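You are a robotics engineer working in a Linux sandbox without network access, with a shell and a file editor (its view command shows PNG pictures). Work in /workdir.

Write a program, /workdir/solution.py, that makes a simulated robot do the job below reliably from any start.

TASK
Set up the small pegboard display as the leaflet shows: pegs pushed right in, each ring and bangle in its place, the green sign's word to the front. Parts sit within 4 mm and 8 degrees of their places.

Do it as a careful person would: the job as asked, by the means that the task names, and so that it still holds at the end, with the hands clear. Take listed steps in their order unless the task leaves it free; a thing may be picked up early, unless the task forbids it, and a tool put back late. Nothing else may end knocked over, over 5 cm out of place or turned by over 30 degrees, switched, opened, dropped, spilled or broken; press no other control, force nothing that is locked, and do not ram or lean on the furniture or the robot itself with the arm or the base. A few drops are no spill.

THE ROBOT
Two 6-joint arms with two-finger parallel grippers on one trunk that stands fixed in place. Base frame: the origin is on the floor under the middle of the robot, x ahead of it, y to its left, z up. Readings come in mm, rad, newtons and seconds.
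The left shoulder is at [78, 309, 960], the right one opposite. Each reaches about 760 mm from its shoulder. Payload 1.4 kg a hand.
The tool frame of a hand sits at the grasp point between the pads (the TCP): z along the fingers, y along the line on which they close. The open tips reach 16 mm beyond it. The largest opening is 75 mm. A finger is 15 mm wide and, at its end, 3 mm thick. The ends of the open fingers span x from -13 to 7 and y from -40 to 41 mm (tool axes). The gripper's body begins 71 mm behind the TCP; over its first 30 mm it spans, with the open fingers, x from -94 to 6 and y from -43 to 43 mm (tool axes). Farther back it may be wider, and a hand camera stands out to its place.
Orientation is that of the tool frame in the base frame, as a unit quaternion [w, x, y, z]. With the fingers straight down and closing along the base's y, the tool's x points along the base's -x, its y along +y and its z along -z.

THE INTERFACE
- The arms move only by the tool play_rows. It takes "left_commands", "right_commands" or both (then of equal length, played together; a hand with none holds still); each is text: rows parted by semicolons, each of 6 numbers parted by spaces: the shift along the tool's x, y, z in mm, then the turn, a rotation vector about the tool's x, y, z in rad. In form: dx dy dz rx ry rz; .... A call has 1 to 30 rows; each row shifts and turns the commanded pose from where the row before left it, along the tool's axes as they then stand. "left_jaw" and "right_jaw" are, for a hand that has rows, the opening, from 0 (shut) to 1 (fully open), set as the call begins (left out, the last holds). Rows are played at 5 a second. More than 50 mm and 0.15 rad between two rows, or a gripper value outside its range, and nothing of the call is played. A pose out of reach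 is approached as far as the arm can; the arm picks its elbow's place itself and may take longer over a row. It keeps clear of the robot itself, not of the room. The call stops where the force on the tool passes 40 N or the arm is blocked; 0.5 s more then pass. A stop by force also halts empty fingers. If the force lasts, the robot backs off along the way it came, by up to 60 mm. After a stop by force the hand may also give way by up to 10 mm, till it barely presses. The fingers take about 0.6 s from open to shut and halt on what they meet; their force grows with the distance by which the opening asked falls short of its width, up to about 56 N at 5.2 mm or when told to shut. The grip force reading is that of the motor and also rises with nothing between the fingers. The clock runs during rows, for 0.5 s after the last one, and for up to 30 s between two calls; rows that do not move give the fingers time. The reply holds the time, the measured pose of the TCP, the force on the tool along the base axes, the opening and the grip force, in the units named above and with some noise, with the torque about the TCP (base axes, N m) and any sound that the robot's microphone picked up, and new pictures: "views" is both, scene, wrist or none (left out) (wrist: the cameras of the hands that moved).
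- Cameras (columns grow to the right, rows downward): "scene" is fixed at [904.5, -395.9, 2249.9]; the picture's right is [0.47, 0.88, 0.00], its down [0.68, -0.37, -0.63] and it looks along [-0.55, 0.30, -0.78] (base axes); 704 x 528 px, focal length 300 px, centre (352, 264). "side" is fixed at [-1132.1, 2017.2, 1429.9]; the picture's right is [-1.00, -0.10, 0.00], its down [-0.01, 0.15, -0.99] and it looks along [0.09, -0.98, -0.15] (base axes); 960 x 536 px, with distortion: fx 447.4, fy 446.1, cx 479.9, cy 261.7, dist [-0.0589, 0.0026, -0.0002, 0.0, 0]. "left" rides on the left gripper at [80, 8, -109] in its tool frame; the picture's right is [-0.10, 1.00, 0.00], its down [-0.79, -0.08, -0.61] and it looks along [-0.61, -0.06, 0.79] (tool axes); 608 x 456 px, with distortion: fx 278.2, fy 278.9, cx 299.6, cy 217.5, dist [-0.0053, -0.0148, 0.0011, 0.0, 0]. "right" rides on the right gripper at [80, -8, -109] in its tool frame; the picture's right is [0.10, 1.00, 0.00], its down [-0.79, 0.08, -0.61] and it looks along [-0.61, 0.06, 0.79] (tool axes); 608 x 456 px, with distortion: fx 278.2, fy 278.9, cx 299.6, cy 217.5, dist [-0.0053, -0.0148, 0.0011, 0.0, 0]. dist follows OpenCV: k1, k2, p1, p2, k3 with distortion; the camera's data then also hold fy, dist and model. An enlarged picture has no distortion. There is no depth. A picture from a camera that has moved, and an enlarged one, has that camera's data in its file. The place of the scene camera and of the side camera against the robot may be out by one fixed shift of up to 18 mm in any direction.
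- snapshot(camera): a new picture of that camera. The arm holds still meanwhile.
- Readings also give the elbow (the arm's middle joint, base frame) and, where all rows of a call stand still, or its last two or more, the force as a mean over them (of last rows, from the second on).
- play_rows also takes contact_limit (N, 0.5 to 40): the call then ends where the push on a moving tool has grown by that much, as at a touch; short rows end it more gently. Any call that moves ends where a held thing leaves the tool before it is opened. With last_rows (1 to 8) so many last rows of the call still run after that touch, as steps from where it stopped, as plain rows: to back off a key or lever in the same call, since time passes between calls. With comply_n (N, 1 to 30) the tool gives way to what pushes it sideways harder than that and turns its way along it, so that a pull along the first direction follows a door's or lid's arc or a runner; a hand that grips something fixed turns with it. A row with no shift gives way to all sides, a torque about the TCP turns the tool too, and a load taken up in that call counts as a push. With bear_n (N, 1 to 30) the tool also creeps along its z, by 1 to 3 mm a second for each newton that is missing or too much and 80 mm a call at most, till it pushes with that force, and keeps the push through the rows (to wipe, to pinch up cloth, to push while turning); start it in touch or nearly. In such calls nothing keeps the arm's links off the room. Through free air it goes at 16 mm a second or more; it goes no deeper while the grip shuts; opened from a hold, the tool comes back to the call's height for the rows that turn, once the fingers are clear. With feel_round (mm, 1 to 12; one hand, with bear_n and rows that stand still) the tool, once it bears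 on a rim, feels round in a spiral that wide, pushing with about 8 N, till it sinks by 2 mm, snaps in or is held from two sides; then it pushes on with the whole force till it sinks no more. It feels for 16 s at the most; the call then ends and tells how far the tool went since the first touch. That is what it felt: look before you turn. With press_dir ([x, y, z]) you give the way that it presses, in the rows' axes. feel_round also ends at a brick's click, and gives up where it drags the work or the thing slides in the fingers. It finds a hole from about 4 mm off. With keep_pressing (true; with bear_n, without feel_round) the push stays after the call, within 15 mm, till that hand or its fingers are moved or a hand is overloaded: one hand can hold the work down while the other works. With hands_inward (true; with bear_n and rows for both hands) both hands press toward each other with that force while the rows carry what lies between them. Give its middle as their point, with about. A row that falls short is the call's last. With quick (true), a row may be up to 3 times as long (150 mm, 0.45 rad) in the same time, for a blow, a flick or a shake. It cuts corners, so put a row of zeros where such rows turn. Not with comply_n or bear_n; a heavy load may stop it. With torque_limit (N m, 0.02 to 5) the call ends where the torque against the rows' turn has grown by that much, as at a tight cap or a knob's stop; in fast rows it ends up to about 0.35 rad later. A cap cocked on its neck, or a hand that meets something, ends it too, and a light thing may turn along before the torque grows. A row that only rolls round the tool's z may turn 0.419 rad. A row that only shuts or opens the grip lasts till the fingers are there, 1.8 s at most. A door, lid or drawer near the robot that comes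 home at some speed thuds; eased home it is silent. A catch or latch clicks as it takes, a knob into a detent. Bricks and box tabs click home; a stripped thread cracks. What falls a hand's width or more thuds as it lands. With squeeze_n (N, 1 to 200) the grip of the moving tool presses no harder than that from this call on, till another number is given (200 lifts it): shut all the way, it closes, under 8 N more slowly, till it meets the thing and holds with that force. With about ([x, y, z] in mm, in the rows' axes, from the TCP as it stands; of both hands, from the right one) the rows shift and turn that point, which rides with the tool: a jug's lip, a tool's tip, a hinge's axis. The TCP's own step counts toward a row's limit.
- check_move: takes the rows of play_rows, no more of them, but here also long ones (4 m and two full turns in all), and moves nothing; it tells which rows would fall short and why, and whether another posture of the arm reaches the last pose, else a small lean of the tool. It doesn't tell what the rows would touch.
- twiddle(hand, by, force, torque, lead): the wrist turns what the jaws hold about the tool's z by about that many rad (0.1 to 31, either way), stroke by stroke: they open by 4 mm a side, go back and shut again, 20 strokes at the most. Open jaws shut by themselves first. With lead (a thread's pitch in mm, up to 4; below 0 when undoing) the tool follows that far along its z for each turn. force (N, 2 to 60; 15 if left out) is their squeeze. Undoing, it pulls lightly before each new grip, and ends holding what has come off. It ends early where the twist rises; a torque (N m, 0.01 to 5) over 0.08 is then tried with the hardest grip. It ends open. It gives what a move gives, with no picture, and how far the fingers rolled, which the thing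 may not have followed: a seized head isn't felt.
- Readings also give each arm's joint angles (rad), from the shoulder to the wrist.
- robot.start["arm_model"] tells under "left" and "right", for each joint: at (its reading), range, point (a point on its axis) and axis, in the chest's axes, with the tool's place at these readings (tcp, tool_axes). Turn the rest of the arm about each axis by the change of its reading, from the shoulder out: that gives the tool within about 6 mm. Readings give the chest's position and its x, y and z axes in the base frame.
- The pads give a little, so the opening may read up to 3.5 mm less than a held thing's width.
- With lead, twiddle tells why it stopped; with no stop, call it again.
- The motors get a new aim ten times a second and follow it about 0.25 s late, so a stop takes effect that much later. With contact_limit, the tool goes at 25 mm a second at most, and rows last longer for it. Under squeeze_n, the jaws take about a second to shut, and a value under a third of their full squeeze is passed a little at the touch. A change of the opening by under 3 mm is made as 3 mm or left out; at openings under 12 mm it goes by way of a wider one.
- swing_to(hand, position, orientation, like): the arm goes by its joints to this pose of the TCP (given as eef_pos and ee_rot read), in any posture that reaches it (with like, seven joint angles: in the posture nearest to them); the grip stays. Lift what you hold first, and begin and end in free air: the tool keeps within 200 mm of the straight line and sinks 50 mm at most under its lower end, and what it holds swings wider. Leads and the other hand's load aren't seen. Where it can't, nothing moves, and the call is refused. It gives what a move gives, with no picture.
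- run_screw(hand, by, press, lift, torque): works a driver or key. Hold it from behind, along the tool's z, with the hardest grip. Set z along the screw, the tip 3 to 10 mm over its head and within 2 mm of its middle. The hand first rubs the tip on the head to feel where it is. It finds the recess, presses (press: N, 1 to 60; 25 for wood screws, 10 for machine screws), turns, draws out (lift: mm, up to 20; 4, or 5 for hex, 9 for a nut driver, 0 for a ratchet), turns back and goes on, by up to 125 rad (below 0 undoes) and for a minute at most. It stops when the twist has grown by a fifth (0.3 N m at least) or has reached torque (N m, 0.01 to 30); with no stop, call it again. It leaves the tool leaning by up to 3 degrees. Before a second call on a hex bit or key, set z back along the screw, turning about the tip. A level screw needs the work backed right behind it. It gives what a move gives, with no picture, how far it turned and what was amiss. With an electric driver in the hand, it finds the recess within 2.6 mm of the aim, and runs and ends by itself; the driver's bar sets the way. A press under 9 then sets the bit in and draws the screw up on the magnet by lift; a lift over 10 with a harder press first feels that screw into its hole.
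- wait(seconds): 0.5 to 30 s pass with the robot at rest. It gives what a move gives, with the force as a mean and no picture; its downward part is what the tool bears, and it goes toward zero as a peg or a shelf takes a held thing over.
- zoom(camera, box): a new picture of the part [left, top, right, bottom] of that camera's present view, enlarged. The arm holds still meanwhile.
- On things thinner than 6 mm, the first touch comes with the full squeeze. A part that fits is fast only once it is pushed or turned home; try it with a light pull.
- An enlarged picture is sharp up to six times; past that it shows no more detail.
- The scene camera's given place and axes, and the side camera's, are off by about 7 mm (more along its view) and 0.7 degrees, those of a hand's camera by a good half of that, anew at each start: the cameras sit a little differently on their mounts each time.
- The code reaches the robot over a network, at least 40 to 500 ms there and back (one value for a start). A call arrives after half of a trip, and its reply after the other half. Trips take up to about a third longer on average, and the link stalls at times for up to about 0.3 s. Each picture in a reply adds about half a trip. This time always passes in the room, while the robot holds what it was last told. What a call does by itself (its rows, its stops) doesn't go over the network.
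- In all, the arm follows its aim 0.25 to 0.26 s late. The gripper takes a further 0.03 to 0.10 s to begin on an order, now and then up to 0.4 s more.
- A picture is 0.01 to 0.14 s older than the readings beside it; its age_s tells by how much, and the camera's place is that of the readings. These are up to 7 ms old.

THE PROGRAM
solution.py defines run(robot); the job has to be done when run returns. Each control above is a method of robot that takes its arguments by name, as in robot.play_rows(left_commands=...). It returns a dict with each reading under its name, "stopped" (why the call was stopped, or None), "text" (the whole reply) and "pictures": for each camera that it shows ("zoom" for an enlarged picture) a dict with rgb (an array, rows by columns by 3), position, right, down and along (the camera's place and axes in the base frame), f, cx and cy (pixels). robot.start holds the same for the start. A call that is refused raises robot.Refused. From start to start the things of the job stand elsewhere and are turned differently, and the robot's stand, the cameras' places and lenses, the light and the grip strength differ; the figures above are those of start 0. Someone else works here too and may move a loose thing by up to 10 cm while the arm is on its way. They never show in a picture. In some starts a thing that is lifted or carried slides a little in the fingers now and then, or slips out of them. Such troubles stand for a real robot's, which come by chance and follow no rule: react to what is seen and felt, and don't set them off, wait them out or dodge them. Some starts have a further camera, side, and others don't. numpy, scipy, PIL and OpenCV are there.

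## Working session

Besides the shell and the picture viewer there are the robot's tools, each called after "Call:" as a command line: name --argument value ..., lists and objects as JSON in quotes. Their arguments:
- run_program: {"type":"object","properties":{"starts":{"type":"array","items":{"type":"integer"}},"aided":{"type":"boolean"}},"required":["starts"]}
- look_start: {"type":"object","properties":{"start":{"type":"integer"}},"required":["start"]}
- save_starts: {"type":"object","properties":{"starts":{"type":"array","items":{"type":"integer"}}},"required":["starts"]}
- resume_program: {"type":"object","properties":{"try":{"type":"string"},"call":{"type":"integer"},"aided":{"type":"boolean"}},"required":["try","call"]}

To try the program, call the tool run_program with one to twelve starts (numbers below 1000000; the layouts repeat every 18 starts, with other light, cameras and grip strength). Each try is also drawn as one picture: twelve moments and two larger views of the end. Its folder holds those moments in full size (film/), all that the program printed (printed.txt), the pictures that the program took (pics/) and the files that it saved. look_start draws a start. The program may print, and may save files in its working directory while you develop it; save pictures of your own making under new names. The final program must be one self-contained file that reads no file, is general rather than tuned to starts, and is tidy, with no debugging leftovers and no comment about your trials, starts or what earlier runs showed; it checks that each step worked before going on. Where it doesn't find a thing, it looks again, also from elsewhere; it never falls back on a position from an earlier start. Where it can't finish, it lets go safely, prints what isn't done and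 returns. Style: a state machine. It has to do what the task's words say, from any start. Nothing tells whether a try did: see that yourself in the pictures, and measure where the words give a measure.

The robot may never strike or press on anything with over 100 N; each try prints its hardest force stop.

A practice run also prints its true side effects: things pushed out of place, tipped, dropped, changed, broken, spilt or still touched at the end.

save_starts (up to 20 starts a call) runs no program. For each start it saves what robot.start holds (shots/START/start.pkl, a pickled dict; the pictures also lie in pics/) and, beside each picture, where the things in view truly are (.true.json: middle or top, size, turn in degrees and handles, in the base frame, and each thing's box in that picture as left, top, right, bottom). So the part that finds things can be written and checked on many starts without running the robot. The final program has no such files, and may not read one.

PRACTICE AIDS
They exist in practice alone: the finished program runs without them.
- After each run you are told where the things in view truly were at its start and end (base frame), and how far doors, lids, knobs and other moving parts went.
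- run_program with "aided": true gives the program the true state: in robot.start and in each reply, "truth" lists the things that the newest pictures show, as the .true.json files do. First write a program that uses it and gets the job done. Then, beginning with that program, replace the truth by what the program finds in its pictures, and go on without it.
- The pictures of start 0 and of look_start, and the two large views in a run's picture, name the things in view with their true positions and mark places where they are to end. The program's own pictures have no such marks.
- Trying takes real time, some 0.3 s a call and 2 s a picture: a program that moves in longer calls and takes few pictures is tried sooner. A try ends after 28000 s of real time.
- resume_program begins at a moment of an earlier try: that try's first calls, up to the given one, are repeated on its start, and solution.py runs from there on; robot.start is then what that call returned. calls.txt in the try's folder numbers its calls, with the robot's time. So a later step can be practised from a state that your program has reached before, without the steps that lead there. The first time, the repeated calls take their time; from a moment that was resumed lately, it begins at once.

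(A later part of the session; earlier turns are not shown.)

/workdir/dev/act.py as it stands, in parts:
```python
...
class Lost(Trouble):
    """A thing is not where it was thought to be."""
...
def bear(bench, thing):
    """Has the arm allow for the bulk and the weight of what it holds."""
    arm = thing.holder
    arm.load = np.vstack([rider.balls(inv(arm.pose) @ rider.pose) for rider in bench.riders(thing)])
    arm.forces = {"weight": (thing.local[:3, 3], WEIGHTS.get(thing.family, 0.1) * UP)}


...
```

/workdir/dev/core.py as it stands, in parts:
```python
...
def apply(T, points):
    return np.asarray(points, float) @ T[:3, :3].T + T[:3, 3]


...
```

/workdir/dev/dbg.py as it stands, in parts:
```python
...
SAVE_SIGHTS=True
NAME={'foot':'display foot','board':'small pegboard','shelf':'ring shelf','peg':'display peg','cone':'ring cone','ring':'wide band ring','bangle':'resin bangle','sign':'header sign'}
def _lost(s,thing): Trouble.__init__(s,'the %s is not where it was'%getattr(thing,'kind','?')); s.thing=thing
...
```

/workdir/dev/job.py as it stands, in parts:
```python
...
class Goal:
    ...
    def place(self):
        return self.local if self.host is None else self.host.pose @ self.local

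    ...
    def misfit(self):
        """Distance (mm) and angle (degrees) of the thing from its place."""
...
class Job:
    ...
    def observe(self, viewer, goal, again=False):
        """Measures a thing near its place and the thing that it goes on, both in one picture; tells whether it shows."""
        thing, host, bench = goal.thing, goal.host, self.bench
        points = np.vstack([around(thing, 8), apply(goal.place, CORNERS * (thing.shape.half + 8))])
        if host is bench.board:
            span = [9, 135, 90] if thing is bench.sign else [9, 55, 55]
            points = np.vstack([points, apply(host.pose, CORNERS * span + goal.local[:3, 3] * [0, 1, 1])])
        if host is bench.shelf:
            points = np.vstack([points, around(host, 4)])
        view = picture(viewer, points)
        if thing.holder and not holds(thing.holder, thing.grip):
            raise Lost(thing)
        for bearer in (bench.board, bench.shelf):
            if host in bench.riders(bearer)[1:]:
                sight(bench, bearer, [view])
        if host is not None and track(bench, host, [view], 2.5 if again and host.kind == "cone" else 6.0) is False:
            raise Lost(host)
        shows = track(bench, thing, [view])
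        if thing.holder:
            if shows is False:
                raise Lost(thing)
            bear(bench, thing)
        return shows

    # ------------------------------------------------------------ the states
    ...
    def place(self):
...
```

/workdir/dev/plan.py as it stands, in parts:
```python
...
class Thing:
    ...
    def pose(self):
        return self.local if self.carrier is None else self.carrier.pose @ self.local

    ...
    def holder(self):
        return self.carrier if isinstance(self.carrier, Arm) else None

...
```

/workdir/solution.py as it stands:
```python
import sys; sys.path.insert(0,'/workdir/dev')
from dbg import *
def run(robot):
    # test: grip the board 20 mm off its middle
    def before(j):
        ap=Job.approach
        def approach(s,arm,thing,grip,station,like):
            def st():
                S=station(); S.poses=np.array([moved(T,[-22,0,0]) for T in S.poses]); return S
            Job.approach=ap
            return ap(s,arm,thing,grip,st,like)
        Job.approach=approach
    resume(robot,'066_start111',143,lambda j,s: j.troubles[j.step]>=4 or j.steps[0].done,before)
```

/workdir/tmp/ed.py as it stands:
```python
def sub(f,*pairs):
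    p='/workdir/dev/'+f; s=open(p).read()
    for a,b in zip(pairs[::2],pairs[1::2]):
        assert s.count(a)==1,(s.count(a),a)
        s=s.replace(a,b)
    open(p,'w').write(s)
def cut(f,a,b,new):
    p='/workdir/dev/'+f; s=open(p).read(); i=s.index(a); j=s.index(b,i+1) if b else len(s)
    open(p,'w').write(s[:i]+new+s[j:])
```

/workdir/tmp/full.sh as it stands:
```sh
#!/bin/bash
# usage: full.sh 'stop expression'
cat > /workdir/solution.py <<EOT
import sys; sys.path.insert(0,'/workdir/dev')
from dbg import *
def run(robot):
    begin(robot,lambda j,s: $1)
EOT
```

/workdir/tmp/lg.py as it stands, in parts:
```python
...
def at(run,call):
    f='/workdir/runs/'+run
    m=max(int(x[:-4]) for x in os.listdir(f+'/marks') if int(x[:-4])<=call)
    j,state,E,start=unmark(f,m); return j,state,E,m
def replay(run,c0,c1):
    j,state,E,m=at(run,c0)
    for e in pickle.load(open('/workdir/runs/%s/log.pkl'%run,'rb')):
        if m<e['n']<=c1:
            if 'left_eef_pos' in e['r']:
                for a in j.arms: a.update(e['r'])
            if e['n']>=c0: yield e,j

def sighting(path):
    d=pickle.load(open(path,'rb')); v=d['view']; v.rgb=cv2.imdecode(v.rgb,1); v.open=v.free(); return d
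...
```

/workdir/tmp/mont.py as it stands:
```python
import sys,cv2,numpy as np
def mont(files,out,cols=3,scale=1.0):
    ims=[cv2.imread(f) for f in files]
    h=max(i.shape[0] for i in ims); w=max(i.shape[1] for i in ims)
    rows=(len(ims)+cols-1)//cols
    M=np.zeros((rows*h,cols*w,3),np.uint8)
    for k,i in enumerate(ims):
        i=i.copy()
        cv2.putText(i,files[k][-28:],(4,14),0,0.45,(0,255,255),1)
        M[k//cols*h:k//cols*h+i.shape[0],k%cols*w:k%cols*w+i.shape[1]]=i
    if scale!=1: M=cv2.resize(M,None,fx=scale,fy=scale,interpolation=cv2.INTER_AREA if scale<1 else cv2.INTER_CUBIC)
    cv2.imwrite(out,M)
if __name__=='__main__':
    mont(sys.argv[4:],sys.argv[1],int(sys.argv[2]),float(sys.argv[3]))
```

```bash
cd /workdir/tmp; python - <<'EOF'
from lg import *
for c in (188,223,257):
    j,state,E,m=at('067_start111',c)
    s=j.steps[0]; print(m,state,s.misfit(),(inv(s.place)@s.thing.pose).round(3))
EOF
python mont.py m.jpg 2 0.9 ../runs/067_start111/s0168.jpg ../runs/067_start111/s0188.jpg
```

```text
188 State.RECOVER (np.float64(7.625322240873174), np.float64(1.8091054821453418)) [[ 1.   -0.    0.03 -1.61]
 [ 0.    1.   -0.01  4.33]
 [-0.03  0.01  1.   -6.07]
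 [ 0.    0.    0.    1.  ]]
223 State.RECOVER (np.float64(7.227898516680486), np.float64(1.7475792245989483)) [[ 1.    0.    0.03 -1.86]
 [-0.    1.   -0.01  3.74]
 [-0.03  0.01  1.   -5.9 ]
 [ 0.    0.    0.    1.  ]]
257 State.RECOVER (np.float64(7.094606773973543), np.float64(1.7519104351731127)) [[ 1.    0.    0.03 -1.97]
 [-0.    1.   -0.01  3.96]
 [-0.03  0.01  1.   -5.54]
 [ 0.    0.    0.    1.  ]]
```

View /workdir/tmp/m.jpg

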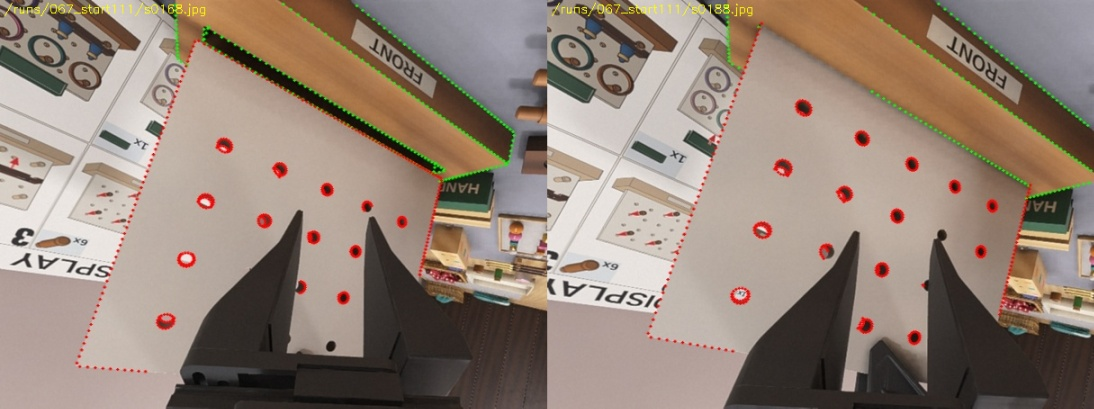

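```bash
cd /workdir/tmp; python - <<'EOF'
from lg import *
j,state,E,m=at('067_start111',188)
s=j.steps[0]; print(s.thing.pose[:3,3],s.place[:3,3],j.bench.foot.pose[:3,3],s.thing.holder.forces)
d=sighting('../runs/067_start111/sights/188_board.pkl'); print(d['pose'][:3,3],d['truth']['centre'],apply(E,d['pose'][:3,3]))
d=sighting('../runs/067_start111/sights/188_foot.pkl'); print(d['pose'][:3,3],d['truth']['centre'],apply(E,d['pose'][:3,3]))
for e,j in replay('067_start111',183,189): print(e['n'],e['name'],[k for k in e['kw']],j.arms[0].pose[:3,3], [t['centre'] for t in e['r'].get('truth',[]) if t['name']=='small pegboard'])
EOF
```

```text
[596.38 160.53 856.81] [600.07 157.71 862.86] [593.22 153.9  756.33] {'weight': (array([72.58,  1.76, 78.45]), array([0. , 0. , 5.7]))}
[600.36 158.81 863.32] [604.0, 160.0, 864.0] [603.94 161.01 863.32]
[593.22 153.9  756.33] [596.0, 155.0, 757.0] [596.81 156.08 756.33]
183 play_rows ['left_commands'] [584.95 181.4  979.08] [[599.0, 163.0, 877.0]]
184 play_rows ['left_commands'] [584.94 181.33 978.8 ] [[599.0, 163.0, 877.0]]
185 play_rows ['left_commands'] [589.47 176.28 970.79] [[604.0, 159.0, 868.0]]
186 play_rows ['left_commands'] [586.03 178.45 961.76] [[604.0, 160.0, 864.0]]
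187 play_rows ['right_commands'] [586.03 178.45 961.68] [[604.0, 160.0, 864.0]]
188 zoom ['camera', 'box'] [586.03 178.45 961.68] [[604.0, 160.0, 864.0]]
189 play_rows ['left_commands'] [587.89 177.09 967.08] [[604.0, 160.0, 864.0]]
```

```bash
cd /workdir/tmp; cat > e1.py <<'EOF'
from ed import *
sub('job.py','''        if thing.holder:
            if shows is False:
                raise Lost(thing)
            bear(bench, thing)
        return shows
''','''        if thing.holder and shows is False:
            raise Lost(thing)
        return shows
''')
EOF
python e1.py; cd ..; bash tmp/full.sh 'j.troubles[j.step]>=5'
```

```text
(no output)
```

Call:
run_program --starts '[113,114,115,116,117,118,119,120]' --aided true

```text
start 113: the program ran to its end; ended at 1946 s after 1045 calls; force stops 0; side effects: none; picture: runs/068_start113/film.png
truly, at the start (base frame, mm): display foot middle [564.0, 16.0, 757.0], turned -95.0 degrees; small pegboard middle [491.0, 305.0, 865.0], turned -10.0 degrees; display peg middle [381.0, 112.0, 759.0], turned -101.0 degrees; display peg middle [374.0, 74.0, 759.0], turned -101.0 degrees; display peg middle [368.0, 39.0, 759.0], turned -101.0 degrees; display peg middle [361.0, 3.0, 759.0], turned -101.0 degrees; display peg middle [355.0, -32.0, 759.0], turned -101.0 degrees; display peg middle [348.0, -67.0, 759.0], turned -101.0 degrees; ring shelf middle [397.0, 194.0, 748.0], turned 1.0 degrees; ring cone middle [624.0, -293.0, 764.0], turned -127.0 degrees; wide band ring middle [609.0, -221.0, 744.0], turned -103.0 degrees; ring cone middle [679.0, -139.0, 764.0], turned 17.0 degrees; wide band ring middle [528.0, -191.0, 744.0], turned -154.0 degrees; resin bangle middle [479.0, -297.0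, 748.0], turned -85.0 degrees; resin bangle middle [335.0, -177.0, 748.0], turned -89.0 degrees; resin bangle middle [378.0, -296.0, 748.0], turned -94.0 degrees
truly, at the end (base frame, mm): display foot middle [539.0, 27.0, 757.0], turned -72.0 degrees; small pegboard middle [545.0, 29.0, 864.0], turned -72.0 degrees; display peg middle [488.0, 106.0, 809.0], turned 111.0 degrees; display peg middle [509.0, 19.0, 808.0], turned 79.0 degrees; display peg middle [543.0, -67.0, 855.0], turned 109.0 degrees; display peg middle [487.0, 105.0, 945.0], turned 109.0 degrees; display peg middle [515.0, 19.0, 945.0], turned 107.0 degrees; display peg middle [542.0, -66.0, 945.0], turned 106.0 degrees; ring shelf middle [493.0, 61.0, 817.0], turned 104.0 degrees; ring cone middle [499.0, 24.0, 844.0], turned 65.0 degrees; wide band ring middle [497.0, 24.0, 854.0], turned 89.0 degrees; ring cone middle [481.0, 93.0, 846.0], turned -135.0 degrees; wide band ring middle [480.0, 93.0, 856.0], turned 26.0 degrees; resin bangle middle [479.0, -297.0, 748.0], turned -85.0 degrees; resin bangle middle [335.0, -177.0, 748.0], turned -89.0 degrees; resin bangle middle [378.0, -296.0, 748.0], turned -94.0 degrees
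place: the cone does not come down to its place
check: no camera gets the view that is needed
check: no camera gets the view that is needed
check: no camera gets the view that is needed
check: no camera gets the view that is needed
check: no camera gets the view that is needed

start 114: the program ran to its end; ended at 2019 s after 1210 calls; force stops 0; side effects: none; picture: runs/068_start114/film.png
truly, at the start (base frame, mm): display foot middle [491.0, 55.0, 757.0], turned -81.0 degrees; small pegboard middle [424.0, 368.0, 865.0], turned 3.0 degrees; display peg middle [219.0, 183.0, 759.0], turned -83.0 degrees; display peg middle [224.0, 145.0, 759.0], turned -83.0 degrees; display peg middle [228.0, 109.0, 759.0], turned -83.0 degrees; display peg middle [232.0, 74.0, 759.0], turned -83.0 degrees; display peg middle [236.0, 38.0, 759.0], turned -83.0 degrees; display peg middle [240.0, 2.0, 759.0], turned -83.0 degrees; ring shelf middle [233.0, 263.0, 748.0], turned 5.0 degrees; ring cone middle [466.0, -158.0, 764.0], turned -76.0 degrees; wide band ring middle [359.0, -157.0, 744.0], turned -113.0 degrees; ring cone middle [543.0, -196.0, 764.0], turned -69.0 degrees; wide band ring middle [427.0, -241.0, 744.0], turned 135.0 degrees; resin bangle middle [333.0, -235.0, 748.0], turned -84.0 degrees; resin bangle middle [209.0, -103.0, 748.0], turned -79.0 degrees; resin bangle middle [197.0, -209.0, 748.0], turned -94.0 degrees
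truly, at the end (base frame, mm): display foot middle [490.0, 89.0, 757.0], turned -73.0 degrees; small pegboard middle [497.0, 90.0, 864.0], turned -73.0 degrees; display peg middle [441.0, 166.0, 809.0], turned -75.0 degrees; display peg middle [468.0, 81.0, 809.0], turned 91.0 degrees; display peg middle [494.0, -4.0, 855.0], turned 110.0 degrees; display peg middle [439.0, 167.0, 945.0], turned -78.0 degrees; display peg middle [466.0, 81.0, 945.0], turned 107.0 degrees; ring shelf middle [449.0, 122.0, 817.0], turned 107.0 degrees; ring cone middle [438.0, 156.0, 846.0], turned -99.0 degrees; wide band ring middle [437.0, 156.0, 856.0], turned -136.0 degrees; ring cone middle [459.0, 88.0, 846.0], turned -68.0 degrees; wide band ring middle [459.0, 88.0, 856.0], turned 138.0 degrees; resin bangle middle [491.0, -7.0, 830.0], turned -70.0 degrees; resin bangle middle [436.0, 168.0, 920.0], turned 118.0 degrees; resin bangle middle [463.0, 80.0, 920.0], turned -57.0 degrees; resin bangle middle [489.0, -8.0, 920.0], turned -66.0 degrees
pick: no hand can take the sign
pick: no hand can take the sign
pick: no hand can take the sign
pick: no hand can take the sign
pick: no hand can take the sign

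start 115: the program ran to its end; ended at 2509 s after 1383 calls; force stops 0; side effects: none; picture: runs/068_start115/film.png
truly, at the start (base frame, mm): display foot middle [430.0, -25.0, 757.0], turned -90.0 degrees; small pegboard middle [458.0, 286.0, 865.0], turned 4.0 degrees; display peg middle [246.0, 86.0, 759.0], turned -93.0 degrees; display peg middle [244.0, 48.0, 759.0], turned -93.0 degrees; display peg middle [242.0, 12.0, 759.0], turned -93.0 degrees; display peg middle [240.0, -24.0, 759.0], turned -93.0 degrees; display peg middle [238.0, -60.0, 759.0], turned -93.0 degrees; display peg middle [236.0, -96.0, 759.0], turned -93.0 degrees; ring shelf middle [282.0, 156.0, 748.0], turned 180.0 degrees; ring cone middle [555.0, -271.0, 764.0], turned -88.0 degrees; wide band ring middle [396.0, -254.0, 744.0], turned -59.0 degrees; ring cone middle [527.0, 10.0, 764.0], turned 108.0 degrees; wide band ring middle [428.0, -355.0, 744.0], turned -54.0 degrees; resin bangle middle [309.0, -327.0, 748.0], turned -89.0 degrees; resin bangle middle [193.0, -197.0, 748.0], turned -100.0 degrees; resin bangle middle [183.0, -313.0, 748.0], turned -89.0 degrees
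truly, at the end (base frame, mm): display foot middle [495.0, -40.0, 757.0], turned -68.0 degrees; small pegboard middle [501.0, -37.0, 864.0], turned -68.0 degrees; display peg middle [438.0, 36.0, 809.0], turned -87.0 degrees; display peg middle [505.0, -132.0, 855.0], turned 112.0 degrees; display peg middle [437.0, 35.0, 944.0], turned 110.0 degrees; display peg middle [471.0, -49.0, 944.0], turned 111.0 degrees; display peg middle [504.0, -132.0, 944.0], turned 111.0 degrees; ring shelf middle [450.0, -8.0, 817.0], turned -68.0 degrees; ring cone middle [461.0, -41.0, 846.0], turned -85.0 degrees; wide band ring middle [435.0, 26.0, 856.0], turned 133.0 degrees; ring cone middle [436.0, 26.0, 846.0], turned -80.0 degrees; wide band ring middle [461.0, -41.0, 856.0], turned -50.0 degrees; resin bangle middle [500.0, -133.0, 830.0], turned -68.0 degrees; resin bangle middle [432.0, 35.0, 920.0], turned -79.0 degrees; resin bangle middle [466.0, -49.0, 920.0], turned -57.0 degrees; resin bangle middle [500.0, -132.0, 920.0], turned -73.0 degrees
slide: the foot is not where it was
place: the teal has shifted in the hand
the teal is off by 0.8 mm and 11 degrees
pick: the purple is not where it was

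start 116: the program ran to its end; ended at 2133 s after 1435 calls; force stops 0; side effects: none; picture: runs/068_start116/film.png
truly, at the start (base frame, mm): display foot middle [494.0, 85.0, 757.0], turned -93.0 degrees; small pegboard middle [355.0, 363.0, 866.0], turned -5.0 degrees; display peg middle [305.0, 160.0, 759.0], turned -72.0 degrees; display peg middle [317.0, 124.0, 759.0], turned -72.0 degrees; display peg middle [329.0, 90.0, 759.0], turned -72.0 degrees; display peg middle [340.0, 55.0, 759.0], turned -72.0 degrees; display peg middle [351.0, 21.0, 759.0], turned -72.0 degrees; display peg middle [363.0, -13.0, 759.0], turned -72.0 degrees; ring shelf middle [312.0, 242.0, 748.0], turned -12.0 degrees; ring cone middle [610.0, 55.0, 764.0], turned -52.0 degrees; wide band ring middle [570.0, -138.0, 744.0], turned -96.0 degrees; ring cone middle [594.0, -12.0, 764.0], turned -1.0 degrees; wide band ring middle [482.0, -111.0, 744.0], turned 74.0 degrees; resin bangle middle [360.0, -230.0, 748.0], turned -83.0 degrees; resin bangle middle [264.0, -113.0, 748.0], turned -82.0 degrees; resin bangle middle [243.0, -214.0, 748.0], turned -97.0 degrees
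truly, at the end (base frame, mm): display foot middle [520.0, 102.0, 757.0], turned -56.0 degrees; small pegboard middle [526.0, 105.0, 864.0], turned -56.0 degrees; display peg middle [451.0, 162.0, 809.0], turned 125.0 degrees; display peg middle [501.0, 87.0, 809.0], turned 126.0 degrees; display peg middle [550.0, 13.0, 855.0], turned 123.0 degrees; display peg middle [450.0, 161.0, 944.0], turned 125.0 degrees; display peg middle [500.0, 87.0, 944.0], turned -55.0 degrees; display peg middle [550.0, 12.0, 945.0], turned -58.0 degrees; ring shelf middle [473.0, 122.0, 817.0], turned -56.0 degrees; wide band ring middle [493.0, 91.0, 856.0], turned -98.0 degrees; ring cone middle [493.0, 91.0, 846.0], turned -4.0 degrees; wide band ring middle [452.0, 151.0, 856.0], turned -8.0 degrees; resin bangle middle [546.0, 12.0, 830.0], turned -53.0 degrees; resin bangle middle [448.0, 158.0, 920.0], turned -56.0 degrees; resin bangle middle [498.0, 83.0, 920.0], turned -58.0 degrees; resin bangle middle [548.0, 9.0, 920.0], turned -51.0 degrees
place: the place of the shelf has moved
pick: the ring is not where it was
the cone is off by 1.4 mm and 5 degrees
the cone is off by 0.8 mm and 6 degrees

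start 117: the program ran to its end; ended at 2241 s after 1397 calls; force stops 0; side effects: none; picture: runs/068_start117/film.png
truly, at the start (base frame, mm): display foot middle [536.0, -17.0, 757.0], turned -95.0 degrees; small pegboard middle [534.0, 299.0, 865.0], turned 5.0 degrees; display peg middle [328.0, 57.0, 759.0], turned -102.0 degrees; display peg middle [320.0, 20.0, 759.0], turned -102.0 degrees; display peg middle [312.0, -15.0, 759.0], turned -102.0 degrees; display peg middle [304.0, -50.0, 759.0], turned -102.0 degrees; display peg middle [297.0, -86.0, 759.0], turned -102.0 degrees; display peg middle [289.0, -121.0, 759.0], turned -102.0 degrees; ring shelf middle [344.0, 153.0, 748.0], turned -24.0 degrees; ring cone middle [404.0, -136.0, 764.0], turned 142.0 degrees; wide band ring middle [622.0, -236.0, 744.0], turned -66.0 degrees; ring cone middle [648.0, -124.0, 764.0], turned 108.0 degrees; wide band ring middle [494.0, -295.0, 744.0], turned -83.0 degrees; resin bangle middle [403.0, -330.0, 748.0], turned -89.0 degrees; resin bangle middle [296.0, -217.0, 748.0], turned 108.0 degrees; resin bangle middle [298.0, -339.0, 748.0], turned -94.0 degrees
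truly, at the end (base frame, mm): display foot middle [507.0, -15.0, 757.0], turned -76.0 degrees; small pegboard middle [513.0, -14.0, 864.0], turned -76.0 degrees; display peg middle [461.0, 65.0, 809.0], turned 105.0 degrees; display peg middle [484.0, -23.0, 809.0], turned 124.0 degrees; display peg middle [460.0, 65.0, 945.0], turned 105.0 degrees; display peg middle [482.0, -21.0, 944.0], turned 103.0 degrees; display peg middle [504.0, -110.0, 944.0], turned 107.0 degrees; ring shelf middle [468.0, 19.0, 817.0], turned 104.0 degrees; ring cone middle [474.0, -16.0, 846.0], turned -16.0 degrees; resin bangle middle [501.0, -110.0, 830.0], turned -74.0 degrees; resin bangle middle [455.0, 65.0, 920.0], turned 101.0 degrees; resin bangle middle [478.0, -21.0, 920.0], turned 91.0 degrees; resin bangle middle [501.0, -113.0, 920.0], turned -73.0 degrees; header sign middle [512.0, -14.0, 990.0], turned -76.0 degrees; bead tray middle [360.0, 470.0, 744.0], turned -90.0 degrees; swift post middle [315.0, -620.0, 781.0], turned -90.0 degrees
the peg is off by 2.3 mm and 2 degrees

start 118: the program ran to its end; ended at 2050 s after 1308 calls; force stops 0; side effects: none; picture: runs/068_start118/film.png
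truly, at the start (base frame, mm): display foot middle [660.0, -60.0, 757.0], turned 95.0 degrees; small pegboard middle [541.0, 263.0, 865.0], turned -12.0 degrees; display peg middle [519.0, 75.0, 759.0], turned -127.0 degrees; display peg middle [496.0, 45.0, 759.0], turned -127.0 degrees; display peg middle [474.0, 16.0, 759.0], turned -127.0 degrees; display peg middle [453.0, -13.0, 759.0], turned -127.0 degrees; display peg middle [431.0, -42.0, 759.0], turned -127.0 degrees; display peg middle [410.0, -71.0, 759.0], turned -127.0 degrees; ring shelf middle [440.0, 164.0, 748.0], turned -3.0 degrees; ring cone middle [765.0, -252.0, 764.0], turned 91.0 degrees; wide band ring middle [545.0, -156.0, 744.0], turned -100.0 degrees; ring cone middle [478.0, -143.0, 764.0], turned -27.0 degrees; wide band ring middle [711.0, -288.0, 744.0], turned 58.0 degrees; resin bangle middle [527.0, -333.0, 748.0], turned -94.0 degrees; resin bangle middle [410.0, -238.0, 748.0], turned -109.0 degrees; resin bangle middle [419.0, -345.0, 748.0], turned -85.0 degrees
truly, at the end (base frame, mm): display foot middle [552.0, -200.0, 757.0], turned -135.0 degrees; small pegboard middle [556.0, -205.0, 864.0], turned -135.0 degrees; display peg middle [598.0, -120.0, 809.0], turned 46.0 degrees; display peg middle [535.0, -184.0, 809.0], turned 45.0 degrees; display peg middle [470.0, -247.0, 855.0], turned 44.0 degrees; display peg middle [596.0, -120.0, 945.0], turned 47.0 degrees; display peg middle [534.0, -182.0, 945.0], turned 44.0 degrees; display peg middle [470.0, -247.0, 945.0], turned 45.0 degrees; ring shelf middle [564.0, -149.0, 817.0], turned -135.0 degrees; ring cone middle [798.0, -257.0, 753.0], turned -78.0 degrees; wide band ring middle [589.0, -121.0, 856.0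], turned 117.0 degrees; ring cone middle [590.0, -122.0, 846.0], turned 173.0 degrees; wide band ring middle [546.0, -369.0, 744.0], turned 29.0 degrees; resin bangle middle [633.0, 370.0, 748.0], turned -5.0 degrees; resin bangle middle [397.0, -157.0, 748.0], turned -97.0 degrees; resin bangle middle [419.0, -345.0, 748.0], turned -85.0 degrees
pick: the right arm was held up
place: the orange is not where it was
the peg is off by 4.6 mm and 1 degrees
pick: no hand can take the cone
pick: no hand can take the cone
pick: no hand can take the cone
pick: no hand can take the cone

start 119: the program ran to its end; ended at 2027 s after 1259 calls; force stops 0; side effects: none; picture: runs/068_start119/film.png
truly, at the start (base frame, mm): display foot middle [450.0, 3.0, 757.0], turned -82.0 degrees; small pegboard middle [411.0, 299.0, 865.0], turned -1.0 degrees; display peg middle [274.0, 115.0, 759.0], turned -80.0 degrees; display peg middle [281.0, 77.0, 759.0], turned -80.0 degrees; display peg middle [287.0, 42.0, 759.0], turned -80.0 degrees; display peg middle [293.0, 6.0, 759.0], turned -80.0 degrees; display peg middle [299.0, -29.0, 759.0], turned -80.0 degrees; display peg middle [305.0, -65.0, 759.0], turned -80.0 degrees; ring shelf middle [329.0, 209.0, 748.0], turned 176.0 degrees; ring cone middle [557.0, -225.0, 764.0], turned -105.0 degrees; wide band ring middle [506.0, -228.0, 744.0], turned -66.0 degrees; ring cone middle [440.0, -259.0, 764.0], turned -94.0 degrees; wide band ring middle [421.0, -189.0, 744.0], turned -80.0 degrees; resin bangle middle [321.0, -277.0, 748.0], turned -101.0 degrees; resin bangle middle [210.0, -152.0, 748.0], turned -103.0 degrees; resin bangle middle [209.0, -289.0, 748.0], turned -86.0 degrees
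truly, at the end (base frame, mm): display foot middle [481.0, 14.0, 757.0], turned -75.0 degrees; small pegboard middle [488.0, 15.0, 864.0], turned -75.0 degrees; display peg middle [434.0, 94.0, 809.0], turned 88.0 degrees; display peg middle [458.0, 7.0, 809.0], turned -92.0 degrees; display peg middle [481.0, -81.0, 855.0], turned 111.0 degrees; display peg middle [433.0, 94.0, 945.0], turned 105.0 degrees; display peg middle [456.0, 6.0, 945.0], turned 107.0 degrees; display peg middle [480.0, -80.0, 945.0], turned 104.0 degrees; ring shelf middle [441.0, 50.0, 817.0], turned -75.0 degrees; ring cone middle [430.0, 85.0, 846.0], turned 129.0 degrees; wide band ring middle [430.0, 84.0, 856.0], turned 147.0 degrees; ring cone middle [448.0, 14.0, 846.0], turned 134.0 degrees; wide band ring middle [448.0, 14.0, 856.0], turned 114.0 degrees; resin bangle middle [477.0, -84.0, 830.0], turned -68.0 degrees; resin bangle middle [430.0, 95.0, 920.0], turned -63.0 degrees; resin bangle middle [453.0, 4.0, 920.0], turned -36.0 degrees
the teal is off by 2.8 mm and 3 degrees

start 120: the program ran to its end; ended at 2428 s after 1521 calls; force stops 0; side effects: none; picture: runs/068_start120/film.png
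truly, at the start (base frame, mm): display foot middle [670.0, 26.0, 757.0], turned 89.0 degrees; small pegboard middle [516.0, 324.0, 865.0], turned -8.0 degrees; display peg middle [347.0, 87.0, 759.0], turned -84.0 degrees; display peg middle [351.0, 49.0, 759.0], turned -84.0 degrees; display peg middle [355.0, 14.0, 759.0], turned -84.0 degrees; display peg middle [358.0, -22.0, 759.0], turned -84.0 degrees; display peg middle [362.0, -58.0, 759.0], turned -84.0 degrees; display peg middle [365.0, -94.0, 759.0], turned -84.0 degrees; ring shelf middle [325.0, 212.0, 748.0], turned -88.0 degrees; ring cone middle [567.0, -84.0, 764.0], turned -142.0 degrees; wide band ring middle [575.0, -160.0, 744.0], turned -100.0 degrees; ring cone middle [507.0, 18.0, 764.0], turned 157.0 degrees; wide band ring middle [664.0, -198.0, 744.0], turned -122.0 degrees; resin bangle middle [465.0, -290.0, 748.0], turned -90.0 degrees; resin bangle middle [346.0, -184.0, 748.0], turned -96.0 degrees; resin bangle middle [350.0, -294.0, 748.0], turned -86.0 degrees
truly, at the end (base frame, mm): display foot middle [510.0, 89.0, 757.0], turned -51.0 degrees; small pegboard middle [515.0, 94.0, 864.0], turned -51.0 degrees; display peg middle [435.0, 145.0, 809.0], turned -34.0 degrees; display peg middle [491.0, 75.0, 809.0], turned 125.0 degrees; display peg middle [547.0, 5.0, 855.0], turned 126.0 degrees; display peg middle [434.0, 144.0, 944.0], turned -67.0 degrees; display peg middle [490.0, 74.0, 945.0], turned 143.0 degrees; display peg middle [546.0, 4.0, 945.0], turned 134.0 degrees; ring shelf middle [458.0, 107.0, 817.0], turned -51.0 degrees; ring cone middle [480.0, 78.0, 846.0], turned 64.0 degrees; ring cone middle [434.0, 134.0, 846.0], turned -179.0 degrees; resin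 bangle middle [544.0, 2.0, 830.0], turned -49.0 degrees; resin bangle middle [430.0, 143.0, 920.0], turned -44.0 degrees; resin bangle middle [488.0, 72.0, 920.0], turned 51.0 degrees; resin bangle middle [544.0, 0.0, 920.0], turned -34.0 degrees; header sign middle [515.0, 92.0, 990.0], turned -51.0 degrees
place: the board has not gone into the slot
place: the board has not gone into the slot
recover: the left arm was held up
pick: the purple is not where it was
```

```bash
cd /workdir; ls; ls runs | tail -20; wc -l dev/*.py; cat solution.py
```

```text
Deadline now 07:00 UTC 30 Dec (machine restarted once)
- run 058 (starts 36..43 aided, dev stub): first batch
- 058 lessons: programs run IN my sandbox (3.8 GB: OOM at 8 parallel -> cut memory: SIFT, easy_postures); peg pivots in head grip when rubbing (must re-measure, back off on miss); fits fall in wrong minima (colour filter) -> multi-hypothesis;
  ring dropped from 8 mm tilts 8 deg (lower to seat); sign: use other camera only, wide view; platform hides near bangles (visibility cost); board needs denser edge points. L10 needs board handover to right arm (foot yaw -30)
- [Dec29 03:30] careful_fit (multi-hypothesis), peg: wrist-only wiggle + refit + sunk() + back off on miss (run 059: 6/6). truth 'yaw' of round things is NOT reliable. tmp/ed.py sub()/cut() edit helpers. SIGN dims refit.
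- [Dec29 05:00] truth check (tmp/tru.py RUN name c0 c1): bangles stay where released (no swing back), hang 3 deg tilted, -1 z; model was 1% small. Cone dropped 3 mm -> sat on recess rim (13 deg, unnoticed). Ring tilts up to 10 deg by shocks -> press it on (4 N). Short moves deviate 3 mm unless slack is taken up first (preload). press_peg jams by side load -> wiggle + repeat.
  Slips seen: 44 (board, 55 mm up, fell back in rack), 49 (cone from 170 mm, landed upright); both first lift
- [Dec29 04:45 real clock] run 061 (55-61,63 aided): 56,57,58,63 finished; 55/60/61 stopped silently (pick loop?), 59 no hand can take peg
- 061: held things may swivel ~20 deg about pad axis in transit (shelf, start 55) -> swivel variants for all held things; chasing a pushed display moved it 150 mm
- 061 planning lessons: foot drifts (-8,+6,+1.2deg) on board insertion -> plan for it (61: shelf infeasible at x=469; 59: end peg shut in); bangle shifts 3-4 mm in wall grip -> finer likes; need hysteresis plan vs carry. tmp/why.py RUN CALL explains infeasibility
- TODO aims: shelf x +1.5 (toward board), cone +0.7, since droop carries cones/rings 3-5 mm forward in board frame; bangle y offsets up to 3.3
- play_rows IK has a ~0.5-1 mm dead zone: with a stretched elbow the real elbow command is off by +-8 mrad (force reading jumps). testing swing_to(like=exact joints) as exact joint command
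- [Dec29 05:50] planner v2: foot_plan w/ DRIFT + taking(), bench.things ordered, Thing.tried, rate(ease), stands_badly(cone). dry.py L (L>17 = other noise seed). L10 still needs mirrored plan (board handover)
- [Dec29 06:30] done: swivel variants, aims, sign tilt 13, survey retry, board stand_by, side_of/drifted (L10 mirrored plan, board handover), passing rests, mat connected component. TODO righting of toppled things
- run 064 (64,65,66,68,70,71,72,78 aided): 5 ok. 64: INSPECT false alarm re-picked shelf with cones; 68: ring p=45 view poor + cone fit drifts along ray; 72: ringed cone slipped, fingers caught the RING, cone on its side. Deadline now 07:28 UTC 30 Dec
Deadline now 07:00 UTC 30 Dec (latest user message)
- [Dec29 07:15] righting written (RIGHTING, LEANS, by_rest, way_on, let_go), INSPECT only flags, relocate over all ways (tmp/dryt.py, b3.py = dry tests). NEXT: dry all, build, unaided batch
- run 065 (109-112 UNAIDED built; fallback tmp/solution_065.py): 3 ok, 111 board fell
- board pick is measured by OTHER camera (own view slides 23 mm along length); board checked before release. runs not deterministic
dev
pics
runs
shots
solution.py
start0
tmp
064_start66
064_start68
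064_start70
064_start71
064_start72
064_start78
065_start109
065_start110
065_start111
065_start112
066_start111
067_start111
068_start113
068_start114
068_start115
068_start116
068_start117
068_start118
068_start119
068_start120
   346 dev/act.py
   223 dev/cal.py
   604 dev/core.py
   126 dev/dbg.py
   185 dev/find.py
   678 dev/job.py
   723 dev/plan.py
    25 dev/rec.py
   257 dev/see.py
    39 dev/tmplook.py
    17 dev/tmpsurvey.py
    38 dev/tmpx.py
  3261 total
import sys; sys.path.insert(0,'/workdir/dev')
from dbg import *
def run(robot):
    begin(robot,lambda j,s: j.troubles[j.step]>=5)
```

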